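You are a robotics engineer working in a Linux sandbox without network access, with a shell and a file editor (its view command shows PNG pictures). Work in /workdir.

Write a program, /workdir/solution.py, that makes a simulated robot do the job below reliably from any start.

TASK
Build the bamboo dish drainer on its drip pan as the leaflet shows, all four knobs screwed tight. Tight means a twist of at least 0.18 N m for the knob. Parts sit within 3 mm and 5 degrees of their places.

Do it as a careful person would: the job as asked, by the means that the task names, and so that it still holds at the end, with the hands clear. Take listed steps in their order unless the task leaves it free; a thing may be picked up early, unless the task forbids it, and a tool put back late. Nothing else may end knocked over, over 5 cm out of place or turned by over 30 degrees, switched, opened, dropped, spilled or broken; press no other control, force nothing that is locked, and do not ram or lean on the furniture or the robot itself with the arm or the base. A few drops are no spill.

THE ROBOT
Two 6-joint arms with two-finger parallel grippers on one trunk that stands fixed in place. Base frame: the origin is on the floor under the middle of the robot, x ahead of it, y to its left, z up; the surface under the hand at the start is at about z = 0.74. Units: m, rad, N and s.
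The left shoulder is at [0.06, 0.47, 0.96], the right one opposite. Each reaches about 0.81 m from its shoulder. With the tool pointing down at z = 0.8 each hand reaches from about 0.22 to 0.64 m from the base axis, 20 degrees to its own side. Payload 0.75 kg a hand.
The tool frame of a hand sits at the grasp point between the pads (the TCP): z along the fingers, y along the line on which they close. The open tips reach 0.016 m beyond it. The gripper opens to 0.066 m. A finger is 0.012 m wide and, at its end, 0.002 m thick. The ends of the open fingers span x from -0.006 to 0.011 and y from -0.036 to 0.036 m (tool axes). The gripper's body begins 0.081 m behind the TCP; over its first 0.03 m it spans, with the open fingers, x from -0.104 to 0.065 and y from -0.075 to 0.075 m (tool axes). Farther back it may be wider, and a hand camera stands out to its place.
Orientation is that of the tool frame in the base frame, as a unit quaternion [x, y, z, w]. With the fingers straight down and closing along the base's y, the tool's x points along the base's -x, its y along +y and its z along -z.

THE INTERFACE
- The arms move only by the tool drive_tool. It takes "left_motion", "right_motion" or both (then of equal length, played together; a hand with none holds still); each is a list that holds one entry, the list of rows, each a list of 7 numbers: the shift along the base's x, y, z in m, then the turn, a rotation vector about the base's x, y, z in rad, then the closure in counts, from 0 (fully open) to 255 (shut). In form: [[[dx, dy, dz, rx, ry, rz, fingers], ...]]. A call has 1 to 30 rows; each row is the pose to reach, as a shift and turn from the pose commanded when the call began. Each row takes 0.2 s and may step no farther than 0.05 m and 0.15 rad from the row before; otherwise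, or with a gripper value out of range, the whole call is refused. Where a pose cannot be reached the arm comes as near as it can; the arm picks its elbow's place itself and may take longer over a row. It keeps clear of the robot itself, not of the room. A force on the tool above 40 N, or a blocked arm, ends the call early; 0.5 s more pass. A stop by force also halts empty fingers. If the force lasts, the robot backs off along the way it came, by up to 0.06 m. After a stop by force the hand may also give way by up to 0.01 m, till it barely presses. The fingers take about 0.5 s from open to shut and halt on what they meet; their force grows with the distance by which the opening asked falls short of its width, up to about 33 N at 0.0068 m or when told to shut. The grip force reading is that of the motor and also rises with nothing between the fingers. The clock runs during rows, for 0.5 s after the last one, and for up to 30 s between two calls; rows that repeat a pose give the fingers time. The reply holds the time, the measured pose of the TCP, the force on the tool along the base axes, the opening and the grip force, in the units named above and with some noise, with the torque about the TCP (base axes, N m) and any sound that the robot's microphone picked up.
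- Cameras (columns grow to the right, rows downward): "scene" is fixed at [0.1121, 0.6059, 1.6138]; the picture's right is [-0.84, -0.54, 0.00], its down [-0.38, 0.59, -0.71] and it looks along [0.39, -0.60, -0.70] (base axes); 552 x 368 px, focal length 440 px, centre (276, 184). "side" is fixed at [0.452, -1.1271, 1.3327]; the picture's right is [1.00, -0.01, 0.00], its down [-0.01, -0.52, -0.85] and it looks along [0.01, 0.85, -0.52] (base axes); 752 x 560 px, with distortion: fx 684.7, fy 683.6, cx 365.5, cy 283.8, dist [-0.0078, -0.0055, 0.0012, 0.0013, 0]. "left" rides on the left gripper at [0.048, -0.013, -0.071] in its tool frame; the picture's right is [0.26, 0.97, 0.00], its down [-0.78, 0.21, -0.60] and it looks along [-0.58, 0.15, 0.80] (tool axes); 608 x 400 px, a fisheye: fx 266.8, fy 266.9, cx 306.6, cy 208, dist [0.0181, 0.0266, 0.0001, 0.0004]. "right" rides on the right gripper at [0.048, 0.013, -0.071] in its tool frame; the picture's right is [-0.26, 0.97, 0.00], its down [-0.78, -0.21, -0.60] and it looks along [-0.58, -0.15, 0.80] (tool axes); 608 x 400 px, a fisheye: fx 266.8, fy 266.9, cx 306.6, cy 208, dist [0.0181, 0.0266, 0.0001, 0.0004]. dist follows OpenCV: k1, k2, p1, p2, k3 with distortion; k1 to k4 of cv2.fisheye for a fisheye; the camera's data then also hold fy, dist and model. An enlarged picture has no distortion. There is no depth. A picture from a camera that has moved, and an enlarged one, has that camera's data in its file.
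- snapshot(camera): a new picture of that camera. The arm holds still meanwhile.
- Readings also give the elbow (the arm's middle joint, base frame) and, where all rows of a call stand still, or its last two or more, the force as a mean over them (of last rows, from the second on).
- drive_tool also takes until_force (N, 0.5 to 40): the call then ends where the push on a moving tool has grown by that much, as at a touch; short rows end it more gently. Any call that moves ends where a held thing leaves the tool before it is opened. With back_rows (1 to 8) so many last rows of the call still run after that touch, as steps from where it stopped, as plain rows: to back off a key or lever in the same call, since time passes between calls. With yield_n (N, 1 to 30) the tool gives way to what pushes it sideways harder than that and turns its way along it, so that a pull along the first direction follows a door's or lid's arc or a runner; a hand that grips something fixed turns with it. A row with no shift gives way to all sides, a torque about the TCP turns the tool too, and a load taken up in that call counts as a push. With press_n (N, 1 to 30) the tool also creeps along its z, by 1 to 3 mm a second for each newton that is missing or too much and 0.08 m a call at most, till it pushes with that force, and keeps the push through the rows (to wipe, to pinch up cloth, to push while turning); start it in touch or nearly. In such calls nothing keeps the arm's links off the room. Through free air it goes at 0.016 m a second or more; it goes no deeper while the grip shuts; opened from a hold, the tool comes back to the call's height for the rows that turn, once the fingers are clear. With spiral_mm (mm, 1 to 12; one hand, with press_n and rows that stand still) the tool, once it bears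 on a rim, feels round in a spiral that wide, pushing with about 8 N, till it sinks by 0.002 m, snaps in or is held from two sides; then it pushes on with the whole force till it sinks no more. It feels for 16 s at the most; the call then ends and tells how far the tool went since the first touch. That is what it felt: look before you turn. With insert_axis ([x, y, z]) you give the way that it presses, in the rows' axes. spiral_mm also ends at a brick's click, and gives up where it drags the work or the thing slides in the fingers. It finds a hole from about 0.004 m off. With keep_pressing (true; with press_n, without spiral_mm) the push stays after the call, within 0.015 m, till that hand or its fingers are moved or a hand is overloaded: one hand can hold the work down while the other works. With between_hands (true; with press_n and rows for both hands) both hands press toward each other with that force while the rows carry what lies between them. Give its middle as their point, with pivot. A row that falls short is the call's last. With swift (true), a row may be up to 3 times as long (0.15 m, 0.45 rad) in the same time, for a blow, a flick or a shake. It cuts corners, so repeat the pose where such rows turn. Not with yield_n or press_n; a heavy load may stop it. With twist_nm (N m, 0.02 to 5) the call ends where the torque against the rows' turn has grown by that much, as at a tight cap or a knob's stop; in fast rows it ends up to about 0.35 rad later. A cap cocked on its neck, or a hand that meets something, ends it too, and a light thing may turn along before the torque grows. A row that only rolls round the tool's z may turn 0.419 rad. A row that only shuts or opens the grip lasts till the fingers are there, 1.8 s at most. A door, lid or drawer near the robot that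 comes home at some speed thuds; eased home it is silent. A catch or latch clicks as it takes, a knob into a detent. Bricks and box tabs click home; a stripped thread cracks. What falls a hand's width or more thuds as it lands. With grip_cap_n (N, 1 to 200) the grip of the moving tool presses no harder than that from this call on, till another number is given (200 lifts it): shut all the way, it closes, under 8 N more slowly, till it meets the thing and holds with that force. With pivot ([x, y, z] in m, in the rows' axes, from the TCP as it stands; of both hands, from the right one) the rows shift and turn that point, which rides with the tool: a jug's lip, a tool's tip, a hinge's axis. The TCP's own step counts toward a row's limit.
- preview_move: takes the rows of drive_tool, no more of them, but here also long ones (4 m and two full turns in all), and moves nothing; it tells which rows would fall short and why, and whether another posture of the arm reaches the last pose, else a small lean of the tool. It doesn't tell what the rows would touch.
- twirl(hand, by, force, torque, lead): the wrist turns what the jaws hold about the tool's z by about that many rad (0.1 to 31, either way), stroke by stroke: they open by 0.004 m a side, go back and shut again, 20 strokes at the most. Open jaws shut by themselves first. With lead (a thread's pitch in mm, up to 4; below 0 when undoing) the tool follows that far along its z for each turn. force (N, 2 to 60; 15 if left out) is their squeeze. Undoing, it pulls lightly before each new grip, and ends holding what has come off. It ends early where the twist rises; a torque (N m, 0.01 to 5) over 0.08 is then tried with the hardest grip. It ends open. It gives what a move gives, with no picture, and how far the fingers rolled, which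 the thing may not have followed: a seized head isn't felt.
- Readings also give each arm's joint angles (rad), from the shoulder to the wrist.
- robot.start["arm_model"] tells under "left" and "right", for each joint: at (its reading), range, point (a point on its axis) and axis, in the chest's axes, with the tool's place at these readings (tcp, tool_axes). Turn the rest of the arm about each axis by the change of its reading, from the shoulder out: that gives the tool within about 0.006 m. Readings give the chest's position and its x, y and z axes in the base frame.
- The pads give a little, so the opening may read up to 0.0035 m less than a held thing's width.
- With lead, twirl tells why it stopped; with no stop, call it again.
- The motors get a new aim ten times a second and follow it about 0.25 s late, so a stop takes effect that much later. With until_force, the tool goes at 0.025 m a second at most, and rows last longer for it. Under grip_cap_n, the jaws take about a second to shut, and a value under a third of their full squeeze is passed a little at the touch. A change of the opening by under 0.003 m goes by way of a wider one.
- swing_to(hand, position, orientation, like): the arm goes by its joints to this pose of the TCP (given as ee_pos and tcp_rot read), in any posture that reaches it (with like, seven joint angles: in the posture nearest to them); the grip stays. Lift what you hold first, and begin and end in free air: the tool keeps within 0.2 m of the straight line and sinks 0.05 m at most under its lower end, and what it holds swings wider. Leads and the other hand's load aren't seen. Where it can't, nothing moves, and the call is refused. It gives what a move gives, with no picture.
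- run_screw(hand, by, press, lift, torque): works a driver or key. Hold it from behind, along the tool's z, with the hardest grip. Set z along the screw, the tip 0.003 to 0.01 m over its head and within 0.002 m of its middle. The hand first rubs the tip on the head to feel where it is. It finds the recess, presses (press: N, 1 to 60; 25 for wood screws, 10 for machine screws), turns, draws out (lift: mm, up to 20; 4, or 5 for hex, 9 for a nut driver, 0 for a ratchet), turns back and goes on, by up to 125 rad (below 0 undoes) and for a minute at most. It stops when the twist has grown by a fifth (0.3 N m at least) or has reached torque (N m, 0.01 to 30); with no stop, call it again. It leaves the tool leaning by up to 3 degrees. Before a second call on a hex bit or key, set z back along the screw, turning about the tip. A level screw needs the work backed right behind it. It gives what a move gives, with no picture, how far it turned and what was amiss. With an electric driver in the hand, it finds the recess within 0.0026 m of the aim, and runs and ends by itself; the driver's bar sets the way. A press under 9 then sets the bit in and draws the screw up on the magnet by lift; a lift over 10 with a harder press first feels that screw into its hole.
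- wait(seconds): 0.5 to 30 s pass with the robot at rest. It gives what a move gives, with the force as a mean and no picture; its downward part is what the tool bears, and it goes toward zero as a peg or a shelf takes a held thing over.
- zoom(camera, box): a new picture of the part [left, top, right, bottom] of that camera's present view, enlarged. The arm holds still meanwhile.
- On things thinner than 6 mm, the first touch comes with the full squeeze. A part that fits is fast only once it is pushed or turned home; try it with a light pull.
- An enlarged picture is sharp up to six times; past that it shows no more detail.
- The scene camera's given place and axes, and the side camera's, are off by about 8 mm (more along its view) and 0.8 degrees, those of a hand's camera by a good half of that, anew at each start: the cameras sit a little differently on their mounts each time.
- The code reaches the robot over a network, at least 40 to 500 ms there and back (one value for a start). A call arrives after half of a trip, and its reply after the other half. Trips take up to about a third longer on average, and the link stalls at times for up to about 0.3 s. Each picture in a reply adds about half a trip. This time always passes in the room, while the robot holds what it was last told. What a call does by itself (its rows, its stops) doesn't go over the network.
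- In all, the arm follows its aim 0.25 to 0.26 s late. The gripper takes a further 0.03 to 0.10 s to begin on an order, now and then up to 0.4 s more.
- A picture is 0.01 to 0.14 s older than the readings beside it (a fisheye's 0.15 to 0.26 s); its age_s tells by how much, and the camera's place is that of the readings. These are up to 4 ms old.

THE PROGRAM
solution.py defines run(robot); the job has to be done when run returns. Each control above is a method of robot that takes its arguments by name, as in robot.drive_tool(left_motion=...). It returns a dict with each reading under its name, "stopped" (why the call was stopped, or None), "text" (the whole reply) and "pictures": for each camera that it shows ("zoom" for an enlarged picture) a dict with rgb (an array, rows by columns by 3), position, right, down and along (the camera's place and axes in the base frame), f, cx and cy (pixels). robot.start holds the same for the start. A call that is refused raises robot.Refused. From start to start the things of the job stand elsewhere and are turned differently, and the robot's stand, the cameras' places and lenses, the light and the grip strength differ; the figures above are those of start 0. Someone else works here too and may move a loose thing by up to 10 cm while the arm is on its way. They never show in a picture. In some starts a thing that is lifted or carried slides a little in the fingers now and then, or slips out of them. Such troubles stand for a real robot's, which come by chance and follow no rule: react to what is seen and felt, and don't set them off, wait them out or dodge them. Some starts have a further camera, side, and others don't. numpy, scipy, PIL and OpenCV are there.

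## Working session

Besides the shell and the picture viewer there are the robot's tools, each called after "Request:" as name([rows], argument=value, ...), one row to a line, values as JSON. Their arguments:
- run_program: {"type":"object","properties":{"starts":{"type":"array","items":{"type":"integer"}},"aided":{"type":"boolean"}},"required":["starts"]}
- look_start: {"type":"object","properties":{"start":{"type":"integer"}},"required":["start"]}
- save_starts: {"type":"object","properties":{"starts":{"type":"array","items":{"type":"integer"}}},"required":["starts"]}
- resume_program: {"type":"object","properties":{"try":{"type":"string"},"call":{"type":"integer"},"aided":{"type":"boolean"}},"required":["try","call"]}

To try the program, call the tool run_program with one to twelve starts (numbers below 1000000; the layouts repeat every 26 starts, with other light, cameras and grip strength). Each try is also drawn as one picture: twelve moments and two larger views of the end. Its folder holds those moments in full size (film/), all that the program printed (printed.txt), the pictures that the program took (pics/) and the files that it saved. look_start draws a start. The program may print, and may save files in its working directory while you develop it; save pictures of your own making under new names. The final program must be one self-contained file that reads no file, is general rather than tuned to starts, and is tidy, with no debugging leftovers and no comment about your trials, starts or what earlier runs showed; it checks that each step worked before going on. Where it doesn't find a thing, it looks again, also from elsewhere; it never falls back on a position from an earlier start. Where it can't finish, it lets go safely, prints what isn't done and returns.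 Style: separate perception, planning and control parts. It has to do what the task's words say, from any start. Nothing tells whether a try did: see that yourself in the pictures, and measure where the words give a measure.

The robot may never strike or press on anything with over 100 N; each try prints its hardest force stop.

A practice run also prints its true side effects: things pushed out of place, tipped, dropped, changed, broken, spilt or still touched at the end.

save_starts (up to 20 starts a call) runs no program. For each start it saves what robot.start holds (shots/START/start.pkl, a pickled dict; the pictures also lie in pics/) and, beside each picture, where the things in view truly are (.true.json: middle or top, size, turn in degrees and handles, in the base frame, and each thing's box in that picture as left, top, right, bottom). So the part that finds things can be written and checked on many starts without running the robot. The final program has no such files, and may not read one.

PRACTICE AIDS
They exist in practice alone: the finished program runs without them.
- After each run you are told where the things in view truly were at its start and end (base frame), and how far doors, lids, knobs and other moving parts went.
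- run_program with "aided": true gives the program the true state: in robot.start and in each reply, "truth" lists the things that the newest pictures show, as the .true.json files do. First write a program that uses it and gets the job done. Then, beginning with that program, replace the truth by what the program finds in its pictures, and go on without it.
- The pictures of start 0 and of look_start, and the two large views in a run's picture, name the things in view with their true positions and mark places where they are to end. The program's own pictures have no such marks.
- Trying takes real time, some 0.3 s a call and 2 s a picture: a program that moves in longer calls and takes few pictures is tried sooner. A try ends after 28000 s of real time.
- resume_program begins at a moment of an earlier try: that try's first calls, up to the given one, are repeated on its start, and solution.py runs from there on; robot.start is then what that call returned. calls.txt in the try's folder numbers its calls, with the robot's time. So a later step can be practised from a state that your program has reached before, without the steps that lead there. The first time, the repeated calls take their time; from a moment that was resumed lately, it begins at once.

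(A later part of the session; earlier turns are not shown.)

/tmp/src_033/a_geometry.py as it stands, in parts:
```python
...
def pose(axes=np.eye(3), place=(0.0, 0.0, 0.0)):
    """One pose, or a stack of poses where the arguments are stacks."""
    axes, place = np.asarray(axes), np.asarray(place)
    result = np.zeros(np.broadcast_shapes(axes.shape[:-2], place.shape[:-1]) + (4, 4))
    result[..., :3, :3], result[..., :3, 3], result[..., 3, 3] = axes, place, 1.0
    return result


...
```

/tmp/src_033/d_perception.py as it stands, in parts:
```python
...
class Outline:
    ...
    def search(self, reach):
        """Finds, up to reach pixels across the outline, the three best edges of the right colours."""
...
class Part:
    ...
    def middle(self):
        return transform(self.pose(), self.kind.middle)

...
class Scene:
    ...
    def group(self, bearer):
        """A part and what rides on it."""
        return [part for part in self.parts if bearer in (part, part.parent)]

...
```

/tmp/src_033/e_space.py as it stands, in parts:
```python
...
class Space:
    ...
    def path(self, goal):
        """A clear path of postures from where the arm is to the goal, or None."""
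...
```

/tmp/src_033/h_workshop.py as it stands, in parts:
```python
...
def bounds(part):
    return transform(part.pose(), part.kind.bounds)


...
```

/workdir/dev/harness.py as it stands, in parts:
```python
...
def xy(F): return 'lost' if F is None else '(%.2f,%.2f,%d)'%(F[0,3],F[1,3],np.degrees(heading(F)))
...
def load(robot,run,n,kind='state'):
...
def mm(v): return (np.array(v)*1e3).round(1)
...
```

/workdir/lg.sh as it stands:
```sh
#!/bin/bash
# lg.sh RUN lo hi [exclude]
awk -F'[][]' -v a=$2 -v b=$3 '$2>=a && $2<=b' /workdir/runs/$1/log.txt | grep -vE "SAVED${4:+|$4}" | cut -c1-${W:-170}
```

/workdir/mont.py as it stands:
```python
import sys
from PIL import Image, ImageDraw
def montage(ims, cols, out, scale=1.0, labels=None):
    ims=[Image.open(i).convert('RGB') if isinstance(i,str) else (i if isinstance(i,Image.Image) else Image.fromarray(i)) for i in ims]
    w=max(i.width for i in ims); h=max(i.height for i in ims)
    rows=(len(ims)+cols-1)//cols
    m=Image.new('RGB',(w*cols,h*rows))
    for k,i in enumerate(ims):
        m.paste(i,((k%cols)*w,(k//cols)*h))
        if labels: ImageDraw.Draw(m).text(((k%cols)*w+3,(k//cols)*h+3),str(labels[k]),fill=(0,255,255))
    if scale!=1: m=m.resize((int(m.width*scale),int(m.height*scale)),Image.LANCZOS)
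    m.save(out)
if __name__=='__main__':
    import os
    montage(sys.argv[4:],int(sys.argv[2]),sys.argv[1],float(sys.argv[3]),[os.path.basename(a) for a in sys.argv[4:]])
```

```bash
cd /workdir && cat src/j_job.py src/b_kit.py
```

```text
# ======================================================================================
# The job
# ======================================================================================

class Job:
    """Works through the leaflet's steps. Each move is chosen afresh from the scene as it then is."""

    PATIENCE = 36

    def __init__(self, robot):
        self.hands = Handler(robot)
        self.scene = self.hands.scene
        self.home_yaw = self.slide = self.subject = self.setback = None
        self.free_slides, self.fumbles = 3, 0
        self.inspected_for, self.flaws, self.immovable = LEAFLET[0], [], []
        self.most_done = self.idle_moves = 0

    def get_bearings(self):
        scene = self.scene
        views, blank = self.hands.survey(), scene.save()
        if not calibrate(scene, views) or not scene.pan.located:
            scene.restore(blank)
            raise Setback("the parts can't be made out")
        map_surroundings(scene, views)
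        self.home_yaw = heading(scene.pan.pose())

    def done(self):
        return [part.seat for part in self.scene.parts if part.seat and (part.tight or part.kind is not KNOB)]

    def step(self):
        """The first step of the leaflet that isn't done; empty at the end."""
        return next((step for step in LEAFLET if not set(step) <= set(self.done())), [])

    def open_seats(self):
        return [seat for seat in self.step() if all(part.seat is not seat for part in self.scene.parts)]

    def is_due(self, part):
        return not part.seat and any(seat.kind is part.kind for seat in self.open_seats())

    def held(self):
        return [part for part in self.scene.parts if part.parent in self.scene.linkages]

    def router(self, part):
        if self.slide or self.fumbles >= 2 or not self.is_due(part):
            return clearing_router(self.scene, part, self.slide.sweep if self.slide else ())
        return seating_router(self.scene, part, self.open_seats())

    def carry_on(self, router):
        part = router.part
        for _ in range(4):
            leg = router.leg()
            TRACE("op", "leg", part, leg)
            if leg.frame is None:
                break
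            if leg.taker:
                self.hands.hand_over(part, leg.frame, leg.taker)
            elif router.seating and leg.goal is not None:
                return self.hands.fit(part, self.open_seats()[leg.goal], leg.frame)
            else:
                return self.hands.put_down(part, leg.frame, self.fumbles >= 2)
        raise Setback(f"there is no way on for the {part}")

    def move_one_of(self, parts):
        """Takes the handiest of the parts a stage further; tells whether any could be taken."""
        plan = best_pick([self.router(part) for part in parts])
        if plan:
            router, hold = plan
            self.subject = router.part
            TRACE("op", "pick", router.part, hold)
            self.hands.pick(router.part, hold)
            self.carry_on(router)
        return bool(plan)

    def tighten_a_knob(self):
        """Tells whether there was a loose knob on its stud and in reach."""
        for knob in self.scene.parts:
            hand = knob.kind is KNOB and knob.seat and not knob.tight and screwing_hand(self.scene, knob)
            if hand:
                self.subject = knob
                TRACE("op", "screw", knob, hand)
                self.hands.screw(knob, hand)
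                return True
        return False

    def plan_slide(self, forced):
        seats = [seat for seat in self.step() if seat not in self.done()]
        parts = list(filter(self.is_due, self.scene.parts))
        self.slide = plan_slide(self.scene, seats, parts, self.home_yaw, self.immovable, forced)
        self.free_slides = max(self.free_slides - 1, 0) if self.slide else 0
        if forced and not self.slide:
            raise Setback("no part can be brought to its place")

    def move_pan(self):
        blockers = self.slide.blockers(self.scene)
        if self.move_one_of(blockers):
            return
        slide, self.slide, self.subject = self.slide, None, self.scene.pan
        self.immovable = self.immovable + blockers if blockers else []
        if blockers:
            raise Setback("the pan's way can't be cleared")
        TRACE("op", "slide", self.scene.pan, slide)
        self.hands.slide(slide.hold, slide.sweep)

    def advance(self):
        """Makes the one move that is most urgent."""
        scene, held = self.scene, self.held()
        if self.home_yaw is None:
            self.get_bearings()
        elif held and self.fumbles >= 5:
            self.hands.shed(held[0])
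        elif scene.missing():
            self.hands.seek()
            claim_seats(scene)
        elif held:
            self.carry_on(self.router(held[0]))
        elif self.move_one_of(strays(scene)):
            pass
        elif self.inspected_for != self.step():
            self.flaws, self.inspected_for = self.hands.inspect(), self.step()
        elif self.slide:
            self.move_pan()
        elif self.free_slides:
            self.plan_slide(False)
        elif not self.tighten_a_knob() and not self.move_one_of(filter(self.is_due, scene.parts)):
            self.plan_slide(True)

    def is_finished(self):
        return not self.step() and not self.inspected_for

    def work(self):
        """Goes on until the drainer stands, or until many moves in a row have brought it no further."""
        while not self.is_finished() and self.idle_moves < self.PATIENCE:
            TRACE("save", "step", None)
            try:
                if self.setback:
                    self.hands.recover()
                self.setback, self.fumbles = None, self.fumbles * bool(self.held())
                self.advance()
            except Setback as setback:
                TRACE("setback", setback)
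                self.setback, self.fumbles = str(setback), self.fumbles + 1
                if self.subject:
                    self.subject.mishaps += 1
            self.idle_moves = 0 if len(self.done()) > self.most_done else self.idle_moves + 1
            self.most_done = max(self.most_done, len(self.done()))

    def stand_back(self):
        """Puts down what is still held, and takes the hands away."""
        for part in self.held():
            with suppress(Setback):
                self.carry_on(clearing_router(self.scene, part, ()))
        for part in self.held():
            with suppress(Setback):
                self.hands.shed(part)
        for arm in self.hands.arms:
            with suppress(Setback):
                self.hands.recover()
                self.hands.park(arm)

    def report(self):
        missing = Counter(seat.kind.name for step in LEAFLET for seat in step if seat not in self.done())
        if self.is_finished() and not self.flaws:
            return "The drainer is built and its four knobs are tight."
        notes = [f"{count} x {name} not fitted" for name, count in missing.items()]
        notes += [f"a {part} may not sit right" for part in self.flaws] + [self.setback] * bool(self.setback)
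        return "Not done: " + "; ".join(notes or ["the last check of the drainer"]) + "."


def run(robot):
    job = Job(robot)
    job.work()
    job.stand_back()
    print(job.report())
# ======================================================================================
# The kit. A part's frame lies under its middle, x along its length, z up as built.
# ======================================================================================

SOCKET_X, SOCKET_Y = 115.0, 85.0
ENDS, SIDES = (-SOCKET_X, SOCKET_X), (-SOCKET_Y, SOCKET_Y)
PAN_FLOOR = 3.7
POST_TOP, STUD_TOP, BAR_TOP = 88.0, 113.0, 45.0
SLAT_PITCH, SLAT_NOTCH = 30.0, 4.0
RAIL_TOP, TENON, THREAD = 14.0, 13.0, 6.0
LONG_PEG_HOLES = (-78.0, -26.0, 26.0, 78.0)
SHORT_PEG_HOLES = (-65.0, 0.0, 65.0)


class Kind:
    """A kind of part: its solids, and the rolls about its x axis in which it can lie."""

    def __init__(self, name, solids, rolls=(0,), is_round=False):
        self.name, self.solids, self.is_round = name, solids, is_round
        self.material = solids[0].material
        self.corners = np.vstack([solid.corners for solid in solids])
        self.low, self.high = self.corners.min(0), self.corners.max(0)
        self.middle = (self.low + self.high) / 2
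        self.bounds = np.array(box(*zip(self.low, self.high)))
        self.cloud = cloud(solids, 0.008)
        points = self.low + (self.high - self.low) * scattered(3000)
        self.samples = points[np.any([solid.contains(points) for solid in solids], 0)][:48]
        self.spins = turn(Z, np.linspace(0, 2 * np.pi, 16 if is_round else 2, endpoint=False))
        self.rests = []
        for roll in rolls:
            rolled = turn(X, np.radians(roll)) @ shift(-solids[0].middle)
            self.rests.append(shift(-Z * transform(rolled, self.corners)[:, 2].min()) @ rolled)


def pan_solids():
    """The floor, four walls and four sockets."""
    tray = np.array(rounded_rectangle(129, 99, 2, 0) + rounded_rectangle(140, 110, 13.8, 13.2))
    shapes = [box((-127, 127), (-97, 97), (0, PAN_FLOOR))]
    shapes += [tray[tray[:, axis] * side > 0] for axis in (0, 1) for side in (-1, 1)]
    shapes += [lathe([(15, 3), (15, 24.5), (13.5, 26)], x, y) for x in ENDS for y in SIDES]
    return [Solid(corners, "steel") for corners in shapes]


def frame_solids():
    solids = [Solid(box((-76, 76), (-6, 6), (32.8, BAR_TOP)), "bamboo")]
    for x in SIDES:
        solids.append(Solid(lathe([(9, 0), (10, 1), (10, POST_TOP)], x), "bamboo"))
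        solids.append(Solid(lathe([(2.75, POST_TOP), (2.75, STUD_TOP - 1), (1.8, STUD_TOP)], x, sides=12), "bamboo"))
    for k in range(-3, 3):
        low, high = max(k * SLAT_PITCH + 6.6, -76), min((k + 1) * SLAT_PITCH - 6.6, 76)
        tooth = box((low, high), (-6, 6), (BAR_TOP, 51.8)) + box((low + 1.5, high - 1.5), (-5, 5), (53.3,))
        solids.append(Solid(tooth, "bamboo"))
    return solids


def slat_solids():
    spans = ((-133, -121.6), (-108.4, 108.4), (121.6, 133))
    return [Solid(box((-133, 133), (-6, 6), (SLAT_NOTCH, 15.3)) + box((-132.3, 132.3), (-5.3, 5.3), (16,)), "bamboo")] + [
        Solid(box((low, high), (-6, 6), (1.5, SLAT_NOTCH)) + box((low + 1.5, high - 1.5), (-5, 5), (0,)), "bamboo")
        for low, high in spans]


def rail_solids(peg_holes):
    holes = [(x, 4.0) for x in peg_holes] + [(-SOCKET_X, 3.4), (SOCKET_X, 3.4)]
    return [Solid(box((-133, 133), (-11, 11), (0, RAIL_TOP)), "rail")] + [
        Solid(lathe([(r, z - 0.02), (r, z + 0.02)], x, sides=16), "hole") for x, r in holes for z in (0, RAIL_TOP)]


def peg_solids(height):
    return [Solid(lathe([(6.5, TENON), (6.5, height - 12), (3, height)]), "bamboo"),
            Solid(lathe([(3, 0), (3.9, 1), (3.9, TENON)], sides=16), "bamboo")]


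PAN = Kind("drip pan", pan_solids())
BLOCK = Kind("peg block", [Solid(box((-85, 85), (-40, 40), (0, 20)), "block")])
FRAME = Kind("end frame", frame_solids(), (90,))
SLAT = Kind("slat", slat_solids(), (0, 90, 180))
LONG_RAIL = Kind("four-peg rail", rail_solids(LONG_PEG_HOLES), (0, 90))
SHORT_RAIL = Kind("three-peg rail", rail_solids(SHORT_PEG_HOLES), (0, 90))
KNOB = Kind("knob", [Solid(lathe([(13.9, 0), (13.9, 12), (11.8, 15)]), "knob")], (0, 90, 180), is_round=True)
LONG_PEG = Kind("long peg", peg_solids(113), (90,), is_round=True)
SHORT_PEG = Kind("short peg", peg_solids(78), (90,), is_round=True)
RAILS, PEGS = (LONG_RAIL, SHORT_RAIL), (LONG_PEG, SHORT_PEG)

LOOSE_KINDS = [PAN, BLOCK, LONG_RAIL, SHORT_RAIL] + 2 * [FRAME] + 5 * [SLAT] + 4 * [KNOB]
PEGS_IN_BLOCK = ([(LONG_PEG, shift(np.array([x, 21, 7]) * MM)) for x in (-63, -21, 21, 63)]
                 + [(SHORT_PEG, shift(np.array([x, -21, 7]) * MM)) for x in (-42, 0, 42)])


class Seat:
    """A part's place on the pan. Its key points meet the bearing parts when it is still entry above that place."""

    def __init__(self, kind, bearer, place, entry, keys=(0,), yaw=0.0):
        self.kind, self.bearer, self.entry = kind, bearer, entry * MM
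        self.local = shift(np.array(place) * MM) @ turn(Z, yaw)
        self.keys = np.outer(keys, X) * MM

    def nearest(self, local):
        """Of the poses that a part can have in this seat, the one most like this pose on the pan."""
        return max(self.local @ self.kind.spins, key=lambda ideal: np.trace(inverse(ideal) @ local))


# The pan is the same both ways round. Its y axis, and so the side of the long pegs, is taken to point this way.
FAR_SIDE = np.array([1, -0.3, 0])
DECK = PAN_FLOOR + POST_TOP + RAIL_TOP
LEAFLET = [
    [Seat(FRAME, PAN, (x, 0, PAN_FLOOR), 26 - PAN_FLOOR, SIDES, np.pi / 2) for x in ENDS],
    [Seat(SLAT, FRAME, (0, k * SLAT_PITCH, PAN_FLOOR + BAR_TOP - SLAT_NOTCH), 12, ENDS) for k in range(-2, 3)],
    [Seat(kind, FRAME, (0, y, DECK - RAIL_TOP), STUD_TOP - POST_TOP, ENDS) for kind, y in zip((SHORT_RAIL, LONG_RAIL), SIDES)],
    [Seat(KNOB, FRAME, (x, y, DECK), STUD_TOP - POST_TOP - RAIL_TOP) for x in ENDS for y in SIDES],
    [Seat(LONG_PEG, LONG_RAIL, (x, SOCKET_Y, DECK - TENON), TENON) for x in LONG_PEG_HOLES],
    [Seat(SHORT_PEG, SHORT_RAIL, (x, -SOCKET_Y, DECK - TENON), TENON) for x in SHORT_PEG_HOLES],
]
```

View /workdir/pics/m1.png

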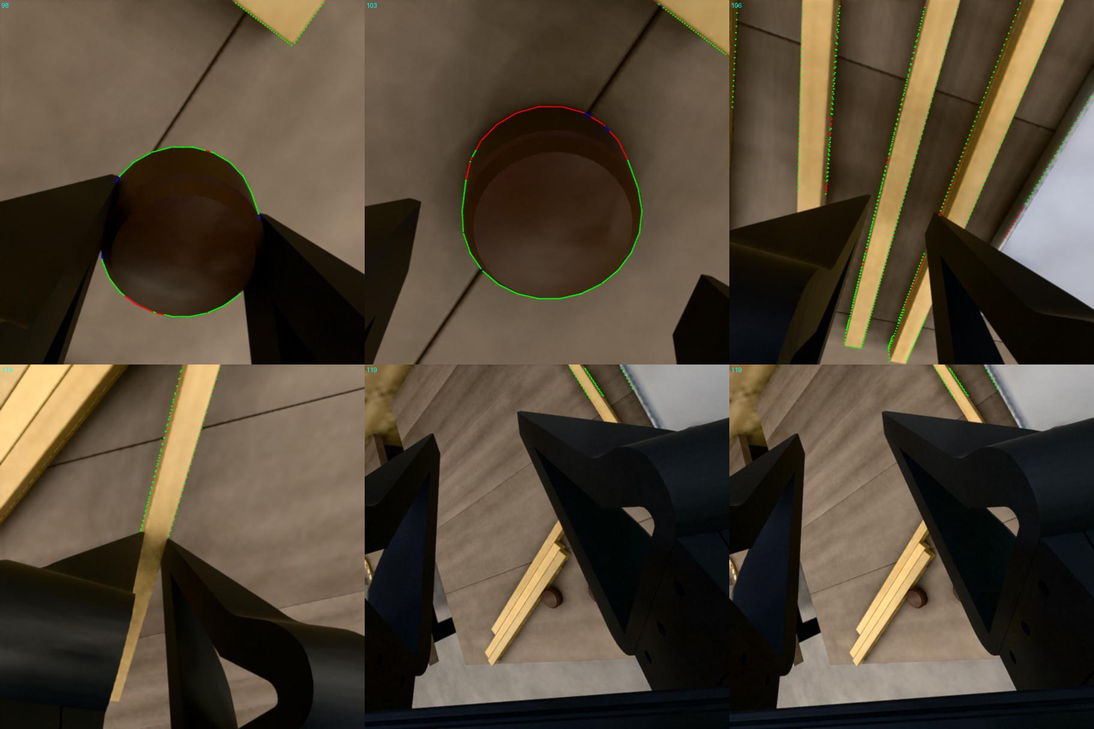

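```bash
cd /workdir && cat dev/harness.py; cat ov.py; cat dev/script_plain.py
```

```text
"""Dev harness: tracing, overlay pictures, state pickles for resume_program."""
from tools import *
import traceback
class H: n=0;t=0;last=None;verbose=1;job=None;stop=None;t0=time.time();truth=None;reply=None
SKIP=('left_','right_','chest','time','left joints','right joints','truth','stops so far')
PATCH=dict(immovable=[],slide=None,subject=None,setback=None,free_slides=0,fumbles=0,inspected_for=LEAFLET[0],flaws=[],most_done=0,idle_moves=0)
class Halt(BaseException): pass
def xy(F): return 'lost' if F is None else '(%.2f,%.2f,%d)'%(F[0,3],F[1,3],np.degrees(heading(F)))
def gd(h): T=h.tool;return h.linkage.name[0].upper()+'%d/%d'%(abs(T[0,3]+.012*T[0,2])*1e3,np.degrees(np.arccos(min(1,-T[2,2]))).round())
def fmt(x):
    if isinstance(x,np.ndarray): return '['+' '.join('%.1f'%v for v in x.ravel())+']'
    return '%.4g'%x if isinstance(x,float) else str(x)
def say(*a): print(f'[{H.n}]',*map(fmt,a),flush=True,file=open('log.txt','a') if '/runs/' in os.getcwd() else sys.stdout)
def trace(tag,*a):
    if tag=='call':
        H.n+=1;c,k,r=a
        if 'time' in r: H.t=r['time'];H.reply=r
        H.truth=r.get('truth');print(H.n,c,H.t,'%.2f %.2f'%(time.time()-H.t0,time.process_time()),file=open('times.txt','a'))
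        if c!='zoom' and '/runs/' in os.getcwd():
            s='left' if 'left_motion' in k else 'right';rows=k[s+'_motion'][0];print(H.n,s[0],len(rows),fmt(np.array(rows[-1][:6])*1e3),rows[-1][6],fmt(np.array(r[s+'_ee_pos'])*1e3),r[s+'_force'],r[s+'_torque'],r[s+'_finger_gap'],file=open('moves.txt','a'))
        ex=[l for l in r['text'].split('\n') if not l.startswith(SKIP)] if c!='zoom' else []
        if ex or r['stopped']: say('CALL',c,r['stopped'],ex)
    elif tag=='prelook':
        if '/runs/' in os.getcwd(): P(open(f'look_{H.n}.pkl','wb')).dump((H.job,H.n,a))
    elif tag=='fit': H.last=a[0]
    elif tag=='look': overlay();say('   look',ev(a[0]))
    elif tag=='views':
        if '/runs/' in os.getcwd(): P(open(f'views_{H.n}.pkl','wb')).dump((H.job,H.n,a))
    elif tag=='side': say('    side',a[0],a[0].pose()[2,:3],'%d/%.0f'%(a[1].points,a[1].share*100));H.k=getattr(H,'k',0)+1;overlay('abcd'[H.k%4-1])
    elif tag=='hunt':
        if a[2].share>.45 or H.verbose>1: say('    hunt',a[0],'%.2f %d/%.0f'%(a[1],a[2].points,a[2].share*100),a[0].middle()*1e3,int(np.degrees(heading(a[0].pose()))),a[0].pose()[2,:3])
    elif tag=='before': H.before=a[0].local
    elif tag=='sighted': p=a[0].part;say('   sighted: in hand',difference(inverse(p.local),inverse(H.before))*1e3,'doubt %.2f'%(a[1]*1e3),'off',a[0].offsets()*1e3)
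    elif tag=='recapture': say('    recapture',a[0],'%d/%.0f'%(a[2].points,a[2].share*100)) if not a[1].any() or a[2].share>.7 else 0
    elif tag=='alone': say('alone',len(a[0]),float(np.mean(a[0])))
    elif tag=='calibrated': say('calibrated',float(np.mean([e.share for e in a[0].values()])))
    elif tag=='lead' and H.n>34: say('    lead',a[0],float(a[1]),a[2]*1e3,[round(float(x),2) for x in a[3]])
    elif tag=='note': say('  ',*a)
    elif tag=='save': save(*a)
    elif tag=='setback':
        say('SETBACK',a[0]);H.limit-=1
        if H.limit<=0: H.stop=lambda *a:True
    elif tag=='op' and a[0]=='screw': say('OP',a[0],a[1],xy(a[1].pose()),a[2].name,'t %d real %d cpu %d'%(H.t,time.time()-H.t0,time.process_time()))
    elif tag=='op':
        x=a[2];say('OP',a[0],a[1],xy(a[1].pose()),gd(x) if a[0]=='pick' else (gd(x.hold),xy(x.sweep[-1])) if a[0]=='slide' else (x.frame is not None and xy(x.frame),x.goal is not None and int(x.goal),x.taker and gd(x.taker)),'t %d real %d cpu %d'%(H.t,time.time()-H.t0,time.process_time()))
    elif tag=='settle' and H.verbose>1: say('    settle',a[1]*1e3)
    elif tag=='follow' and H.verbose>2: say('    follow err',(a[1]-a[0].linkage.joints)*1e3)
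lib.TRACE=trace
def overlay(name=''):
    if H.last: montage([draw(o) for o in H.last[:4]],len(H.last[:4]),f'ov_{H.n:04d}{name}.jpg')
CONST={**{k.name:k for k in LOOSE_KINDS+list(PEGS)},**{f'st{i}':s for i,s in enumerate(LEAFLET)},**{f'seat{i}_{j}':x for i,s in enumerate(LEAFLET) for j,x in enumerate(s)}}
class P(pickle.Pickler):
    def persistent_id(s,o): return 'robot' if o is H.job.hands.rig.robot else next((k for k,v in CONST.items() if v is o),None)
def save(name,extra=None):
    P(open(f'state_{H.n}.pkl','wb')).dump((H.job,H.n,extra));say('SAVED',name)
    if H.stop and H.stop(name,extra): raise Halt()
def load(robot,run,n,kind='state'):
    class U(pickle.Unpickler):
        def persistent_load(s,k): return robot if k=='robot' else CONST[k]
    H.job,H.n,extra=U(open(f'/workdir/runs/{run}/{kind}_{n}.pkl','rb')).load()
    for p in H.job.scene.parts: p.__dict__={**Part(p.kind).__dict__,**p.__dict__}
    for k,v in PATCH.items(): H.job.__dict__.setdefault(k,v)
    H.job.hands.rig.has_moved=True
    if robot:
        for a in H.job.hands.arms: a.take_readings(robot.start)
    return H.job,extra
def ev(e): return ' '.join(f'{p.kind.name.split()[-1][:2]}:{v.points}/{v.share*100:.0f}'+f'e{v.ends*100:.0f}'*bool(v.ends<.5) for p,v in e.items() if v.points>=12)
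def mm(v): return (np.array(v)*1e3).round(1)
def go(job,limit=6):
    H.limit=limit
    try: job.work();job.stand_back();say('END',job.report(),'t %d real %d cpu %d MB %d'%(H.t,time.time()-H.t0,time.process_time(),__import__('resource').getrusage(0).ru_maxrss/1e3))
    except Halt: pass
    except Exception: say(traceback.format_exc()[-900:])
def begin(robot):
    H.job=Job(robot);return H.job
def start_no(): return int(os.getcwd().split('start')[-1])
def inject(job,p,seed=0,most=99):
    """drops the load in some carrying moves"""
    rng=np.random.default_rng(seed);follow=Arm.follow;H.drops=0;seen=set()
    def f(arm,path,pace=1.0):
        part=job.hands.held(arm)
        if part and pace==1.0 and part not in seen and H.drops<most and rng.random()<p:
            seen.add(part);H.drops+=1;follow(arm,path[:1+int(rng.random()**2*len(path))]);say('INJECTED drop',part,part.middle()*1e3);arm.grip(.05);raise Setback('dropped')
        follow(arm,path,pace)
    Arm.follow=f
def views_at(job,run,ns,arms=None):
    V=[];d=f'/workdir/runs/{run}/'
    zs=[int(l.split()[0]) for l in open(d+'calls.txt') if 'zoom' in l];fs=sorted(glob.glob(d+'pics/*_zoom.png'),key=lambda f:int(os.path.basename(f).split('_')[0]))
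    for arm,n in zip(arms or job.hands.arms,ns):
        f=fs[zs.index(n)-len(zs)][:-3]
        p=json.load(open(f+'json'));p['rgb']=np.array(Image.open(f+'png').convert('RGB'))
        v=View(p,arm.linkage,job.scene.other(arm.linkage));v.balance(job.hands.table_rgb[arm]);V.append(v)
    return V
import sys,glob
from mont import montage
from PIL import Image
d=sys.argv[1];lo,hi=int(sys.argv[2]),int(sys.argv[3]);ims=[];lab=[]
for f in sorted(glob.glob(d+'/ov_*.jpg')):
    n=int(f.split('ov_')[1][:4])
    if lo<=n<=hi:
        im=Image.open(f)
        for k in range(im.width//608): ims.append(im.crop((k*608,0,k*608+608,608)));lab.append(n)
ims=ims[:12];montage(ims,min(len(ims),3 if len(ims)<7 else 4),'/workdir/pics/m1.png',float(sys.argv[4]) if len(sys.argv)>4 else .7,lab)
import sys; sys.path.insert(0,'/workdir/dev')
from harness import *
def run(robot):
    go(begin(robot),9)
```

```bash
cd /workdir/dev && ls ../runs/033_start136/*.pkl | grep -E "_(10[0-9]|11[0-9])\.pkl"; cat > /tmp/a.py <<'E'
import sys; sys.path.insert(0,'/workdir/dev')
from harness import *
job,x=load(None,'033_start136',106,'look')
for p in job.scene.parts:
    if p.located and p.kind not in PEGS: print(p.kind.name,xy(p.pose()),mm(p.middle()),p.parent)
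print(job.scene.table)
job,x=load(None,'033_start136',114,'look')
print()
for p in job.scene.parts:
    if p.located and p.kind not in PEGS: print(p.kind.name,xy(p.pose()),mm(p.middle()),p.parent, mm(bounds(p)[:,2].min()))
E
python3 /tmp/a.py; W=200 ./../lg.sh 033_start136 30 104 "look|hunt|side" ; ls ../runs/033_start136/film
```

```text
../runs/033_start136/look_103.pkl
../runs/033_start136/look_106.pkl
../runs/033_start136/look_114.pkl
../runs/033_start136/state_103.pkl
../runs/033_start136/state_114.pkl
../runs/033_start136/views_119.pkl
drip pan (0.58,-0.09,-95) [579.2 -91.3 753. ] None
peg block (0.41,-0.40,-88) [ 410.6 -404.9  750. ] None
four-peg rail (0.49,0.37,-26) [488.1 372.5 747. ] None
three-peg rail (0.52,-0.46,40) [ 515.2 -464.2  747. ] None
end frame (0.60,-0.47,30) [ 630.2 -514.9  750.1] None
end frame (0.58,-0.27,-5) [ 576.4 -324.3  750. ] None
slat (0.58,0.25,-178) [578.  252.1 747.9] None
slat (0.57,0.17,-174) [572.6 168.7 747.8] None
slat (0.57,0.12,-179) [572.3 124.2 748. ] None
slat (0.59,0.21,178) [594.9 215.  747.9] None
slat (0.56,0.09,179) [564.7  86.1 748.1] None
knob (0.39,0.20,-94) [389.9 202.7 747.6] None
knob (0.39,-0.27,170) [ 385.9 -268.5  747.6] None
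knob (0.45,0.29,-94) [451.3 288.4 747.5] None
knob (0.43,-0.28,-167) [ 433.6 -283.   747.5] None
[[ 0.308 -0.748]
 [ 0.734  0.554]]

drip pan (0.58,-0.09,-96) [579.2 -90.9 753. ] None 740.0
peg block (0.41,-0.40,-88) [ 410.6 -404.9  750. ] None 740.0
four-peg rail (0.49,0.37,-26) [488.  372.4 747. ] None 740.0
three-peg rail (0.52,-0.46,40) [ 515.2 -464.2  747. ] None 740.0
end frame (0.60,-0.47,30) [ 630.2 -514.9  750.1] None 740.0
end frame (0.58,-0.27,-5) [ 576.4 -324.3  750. ] None 739.9
slat (0.58,0.25,-178) [577.9 252.  747.8] None 739.7
slat (0.57,0.17,-174) [572.5 168.7 747.9] None 739.8
slat (0.47,0.34,-26) [474.2 340.1 790.8] <lib.Linkage object at 0x7f2dec954c30> 782.0
slat (0.59,0.21,178) [594.9 214.9 747.8] None 739.8
slat (0.56,0.09,179) [564.7  86.1 748.1] None 740.1
knob (0.39,0.20,-94) [389.9 202.6 747.6] None 740.1
knob (0.39,-0.27,170) [ 385.9 -268.5  747.6] None 740.1
knob (0.45,0.29,-94) [451.3 288.4 747.5] None 740.0
knob (0.43,-0.28,-167) [ 433.6 -283.   747.5] None 740.0
[34] alone 15 0.9126
[34] alone 13 0.8792
[34] calibrated 0.9274
[34] OP pick knob (0.35,-0.16,-137) R2/0 t 69 real 165 cpu 35
[40]    closed 0.0258 0.0278
[41] OP leg knob (0.35,-0.16,-137) ('(0.39,-0.27,170)', 9, None) t 112 real 182 cpu 36
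[48] OP pick knob (0.37,0.13,-133) L1/0 t 121 real 207 cpu 44
[50]     recapture knob 354/0
[50] SETBACK a knob is not where it was
[61] OP pick knob (0.36,-0.04,-94) R0/0 t 159 real 254 cpu 57
[68]    closed 0.0269 0.0278
[69] OP leg knob (0.36,-0.04,-94) ('(0.43,-0.28,-167)', 295, None) t 185 real 265 cpu 58
[76] OP pick three-peg rail (0.42,-0.10,-86) R2/0 t 196 real 283 cpu 65
[81]    closed 0.0214 0.022
[82] OP leg three-peg rail (0.42,-0.10,-86) ('(0.52,-0.46,39)', 264, None) t 218 real 296 cpu 65
[89] OP pick knob (0.36,0.05,135) L2/0 t 230 real 313 cpu 70
[95]    closed 0.026 0.0278
[96] OP leg knob (0.35,0.05,135) ('(0.45,0.29,-94)', 148, None) t 249 real 323 cpu 70
[103] OP pick slat (0.57,0.12,-179) L32/12 t 261 real 339 cpu 74
00_0s.png
01_44s.png
02_70s.png
03_149s.png
04_223s.png
05_291s.png
06_416s.png
07_522s.png
08_725s.png
09_1004s.png
10_1116s.png
11_1279s.png
```

View /workdir/runs/033_start136/film.png

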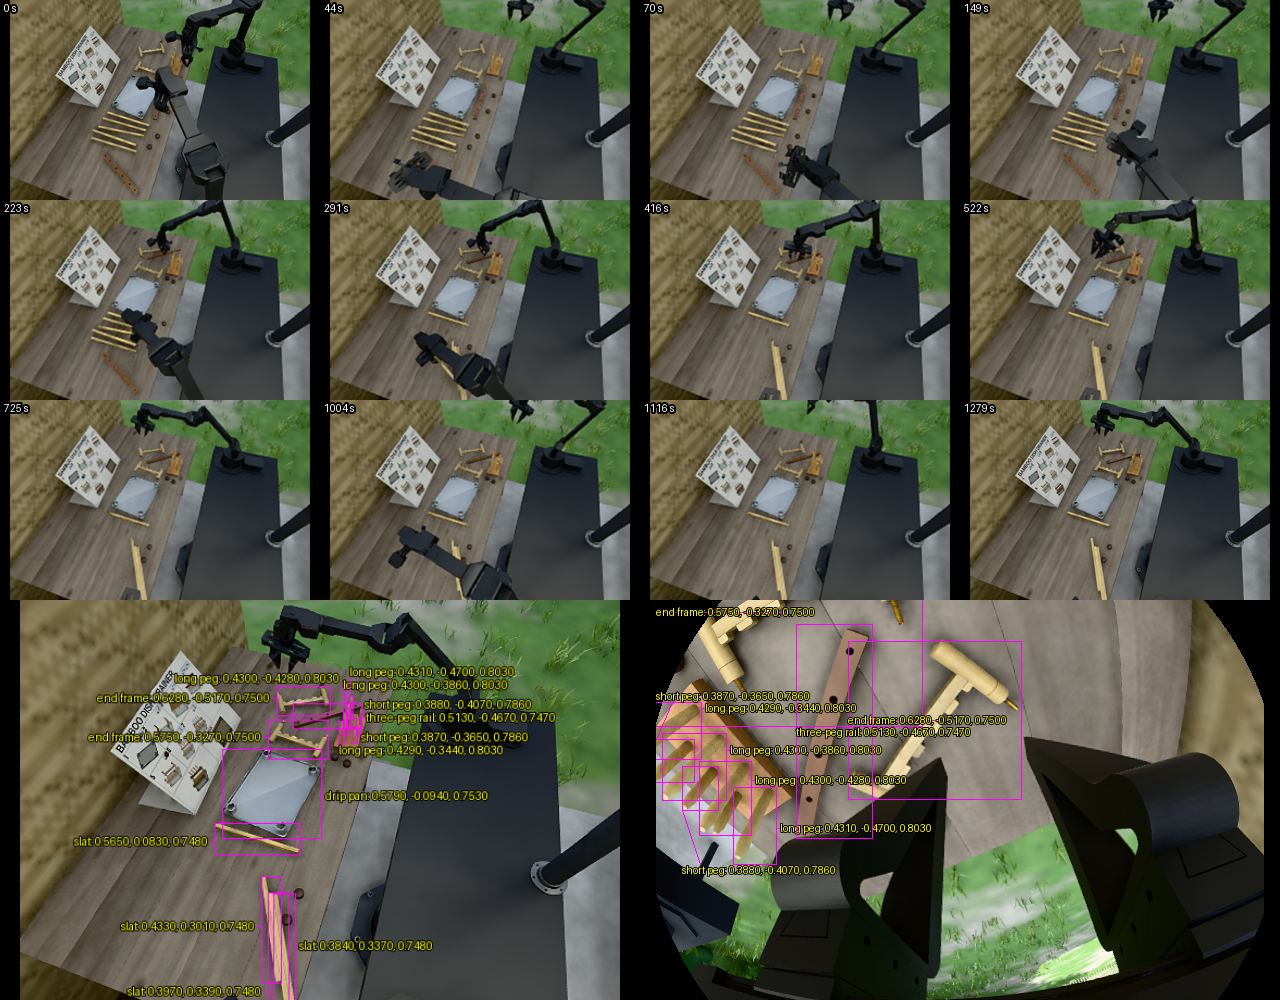

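```bash
cd /workdir && ls runs/033_start136/pics | head -3; grep -n zoom runs/033_start136/calls.txt | awk -F: '{print NR, $2}' | awk '$2>=103 && $2<=120' | cut -c1-100; python3 - <<'E'
import glob,re,numpy as np
for f in sorted(glob.glob('/workdir/runs/03[0-3]_*/log.txt')):
    last=''
    for l in open(f):
        if 'OP pick' in l: last=' '.join(l.split()[:8])
        m=re.search(r'in hand \[(.*?)\]',l)
        if m:
            v=np.array(m.group(1).split(),float)
            if (abs(v[4])>45 and 'knob' not in last) or abs(v[:3]).max()>6: print(f.split('/')[-2],l.split()[0],v,last)
E
```

```text
000_left.json
000_left.png
000_right.json
34 103 262.5 s zoom
35 106 275.9 s zoom
36 114 291.2 s zoom
37 118 301.0 s zoom
38 119 301.7 s zoom
030_start0 [541] [ -0.4   0.    0.5   5.2 -49.7   1. ] [502] OP pick four-peg rail (0.72,0.36,-13) L58/24 t
030_start0 [568] [ -0.9  -0.1   1.    4.9 -88.1  -9.1] [502] OP pick four-peg rail (0.72,0.36,-13) L58/24 t
030_start7 [302] [ -0.7   1.2  -2.4 -26.2  98.9  -9.2] [290] OP pick slat (0.68,0.18,169) L62/24 t 480
031_start112 [244] [ -1.1  -1.4   2.1  16.3 104.3  34.5] [233] OP pick slat (0.61,0.31,-174) L57/24 t 392
031_start112 [982] [  2.7   3.    0.2 -64.   69.5  -0. ] [945] OP pick short peg (0.44,-0.36,-105) R2/15 t
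031_start21 [552] [  7.1  -7.3   0.8 264.9 353.9   1. ] [529] OP pick knob (0.54,-0.36,107) R1/0 t 877
031_start21 [560] [  -7.4    6.4   -1.9 -215.2 -259.4   13. ] [529] OP pick knob (0.54,-0.36,107) R1/0 t 877
033_start134 [531] [  0.4   0.2   0.5  53.8 -62.3   1.5] [513] OP pick four-peg rail (0.65,0.26,-34) L28/24 t
033_start134 [569] [ -1.   -0.3   0.4   4.2 -99.7  -1. ] [513] OP pick four-peg rail (0.65,0.26,-34) L28/24 t
033_start139 [681] [ 4.100e+00  8.200e+00  4.000e-01 -5.016e+02  1.743e+02 -2.930e+01] [649] OP pick knob (0.32,0.01,68) R0/0 t 1259
033_start140 [290] [-0.1  0.  -1.1 11.2 47.   2. ] [253] OP pick slat (0.55,0.20,178) L2/12 t 420
033_start140 [438] [ -0.8  -0.6  -0.6  19.3 -50.9   0.8] [410] OP pick four-peg rail (0.55,0.40,-60) L32/24 t
033_start140 [456] [ 0.8  0.2  0.9 -1.6 49.3 -0.1] [410] OP pick four-peg rail (0.55,0.40,-60) L32/24 t
```

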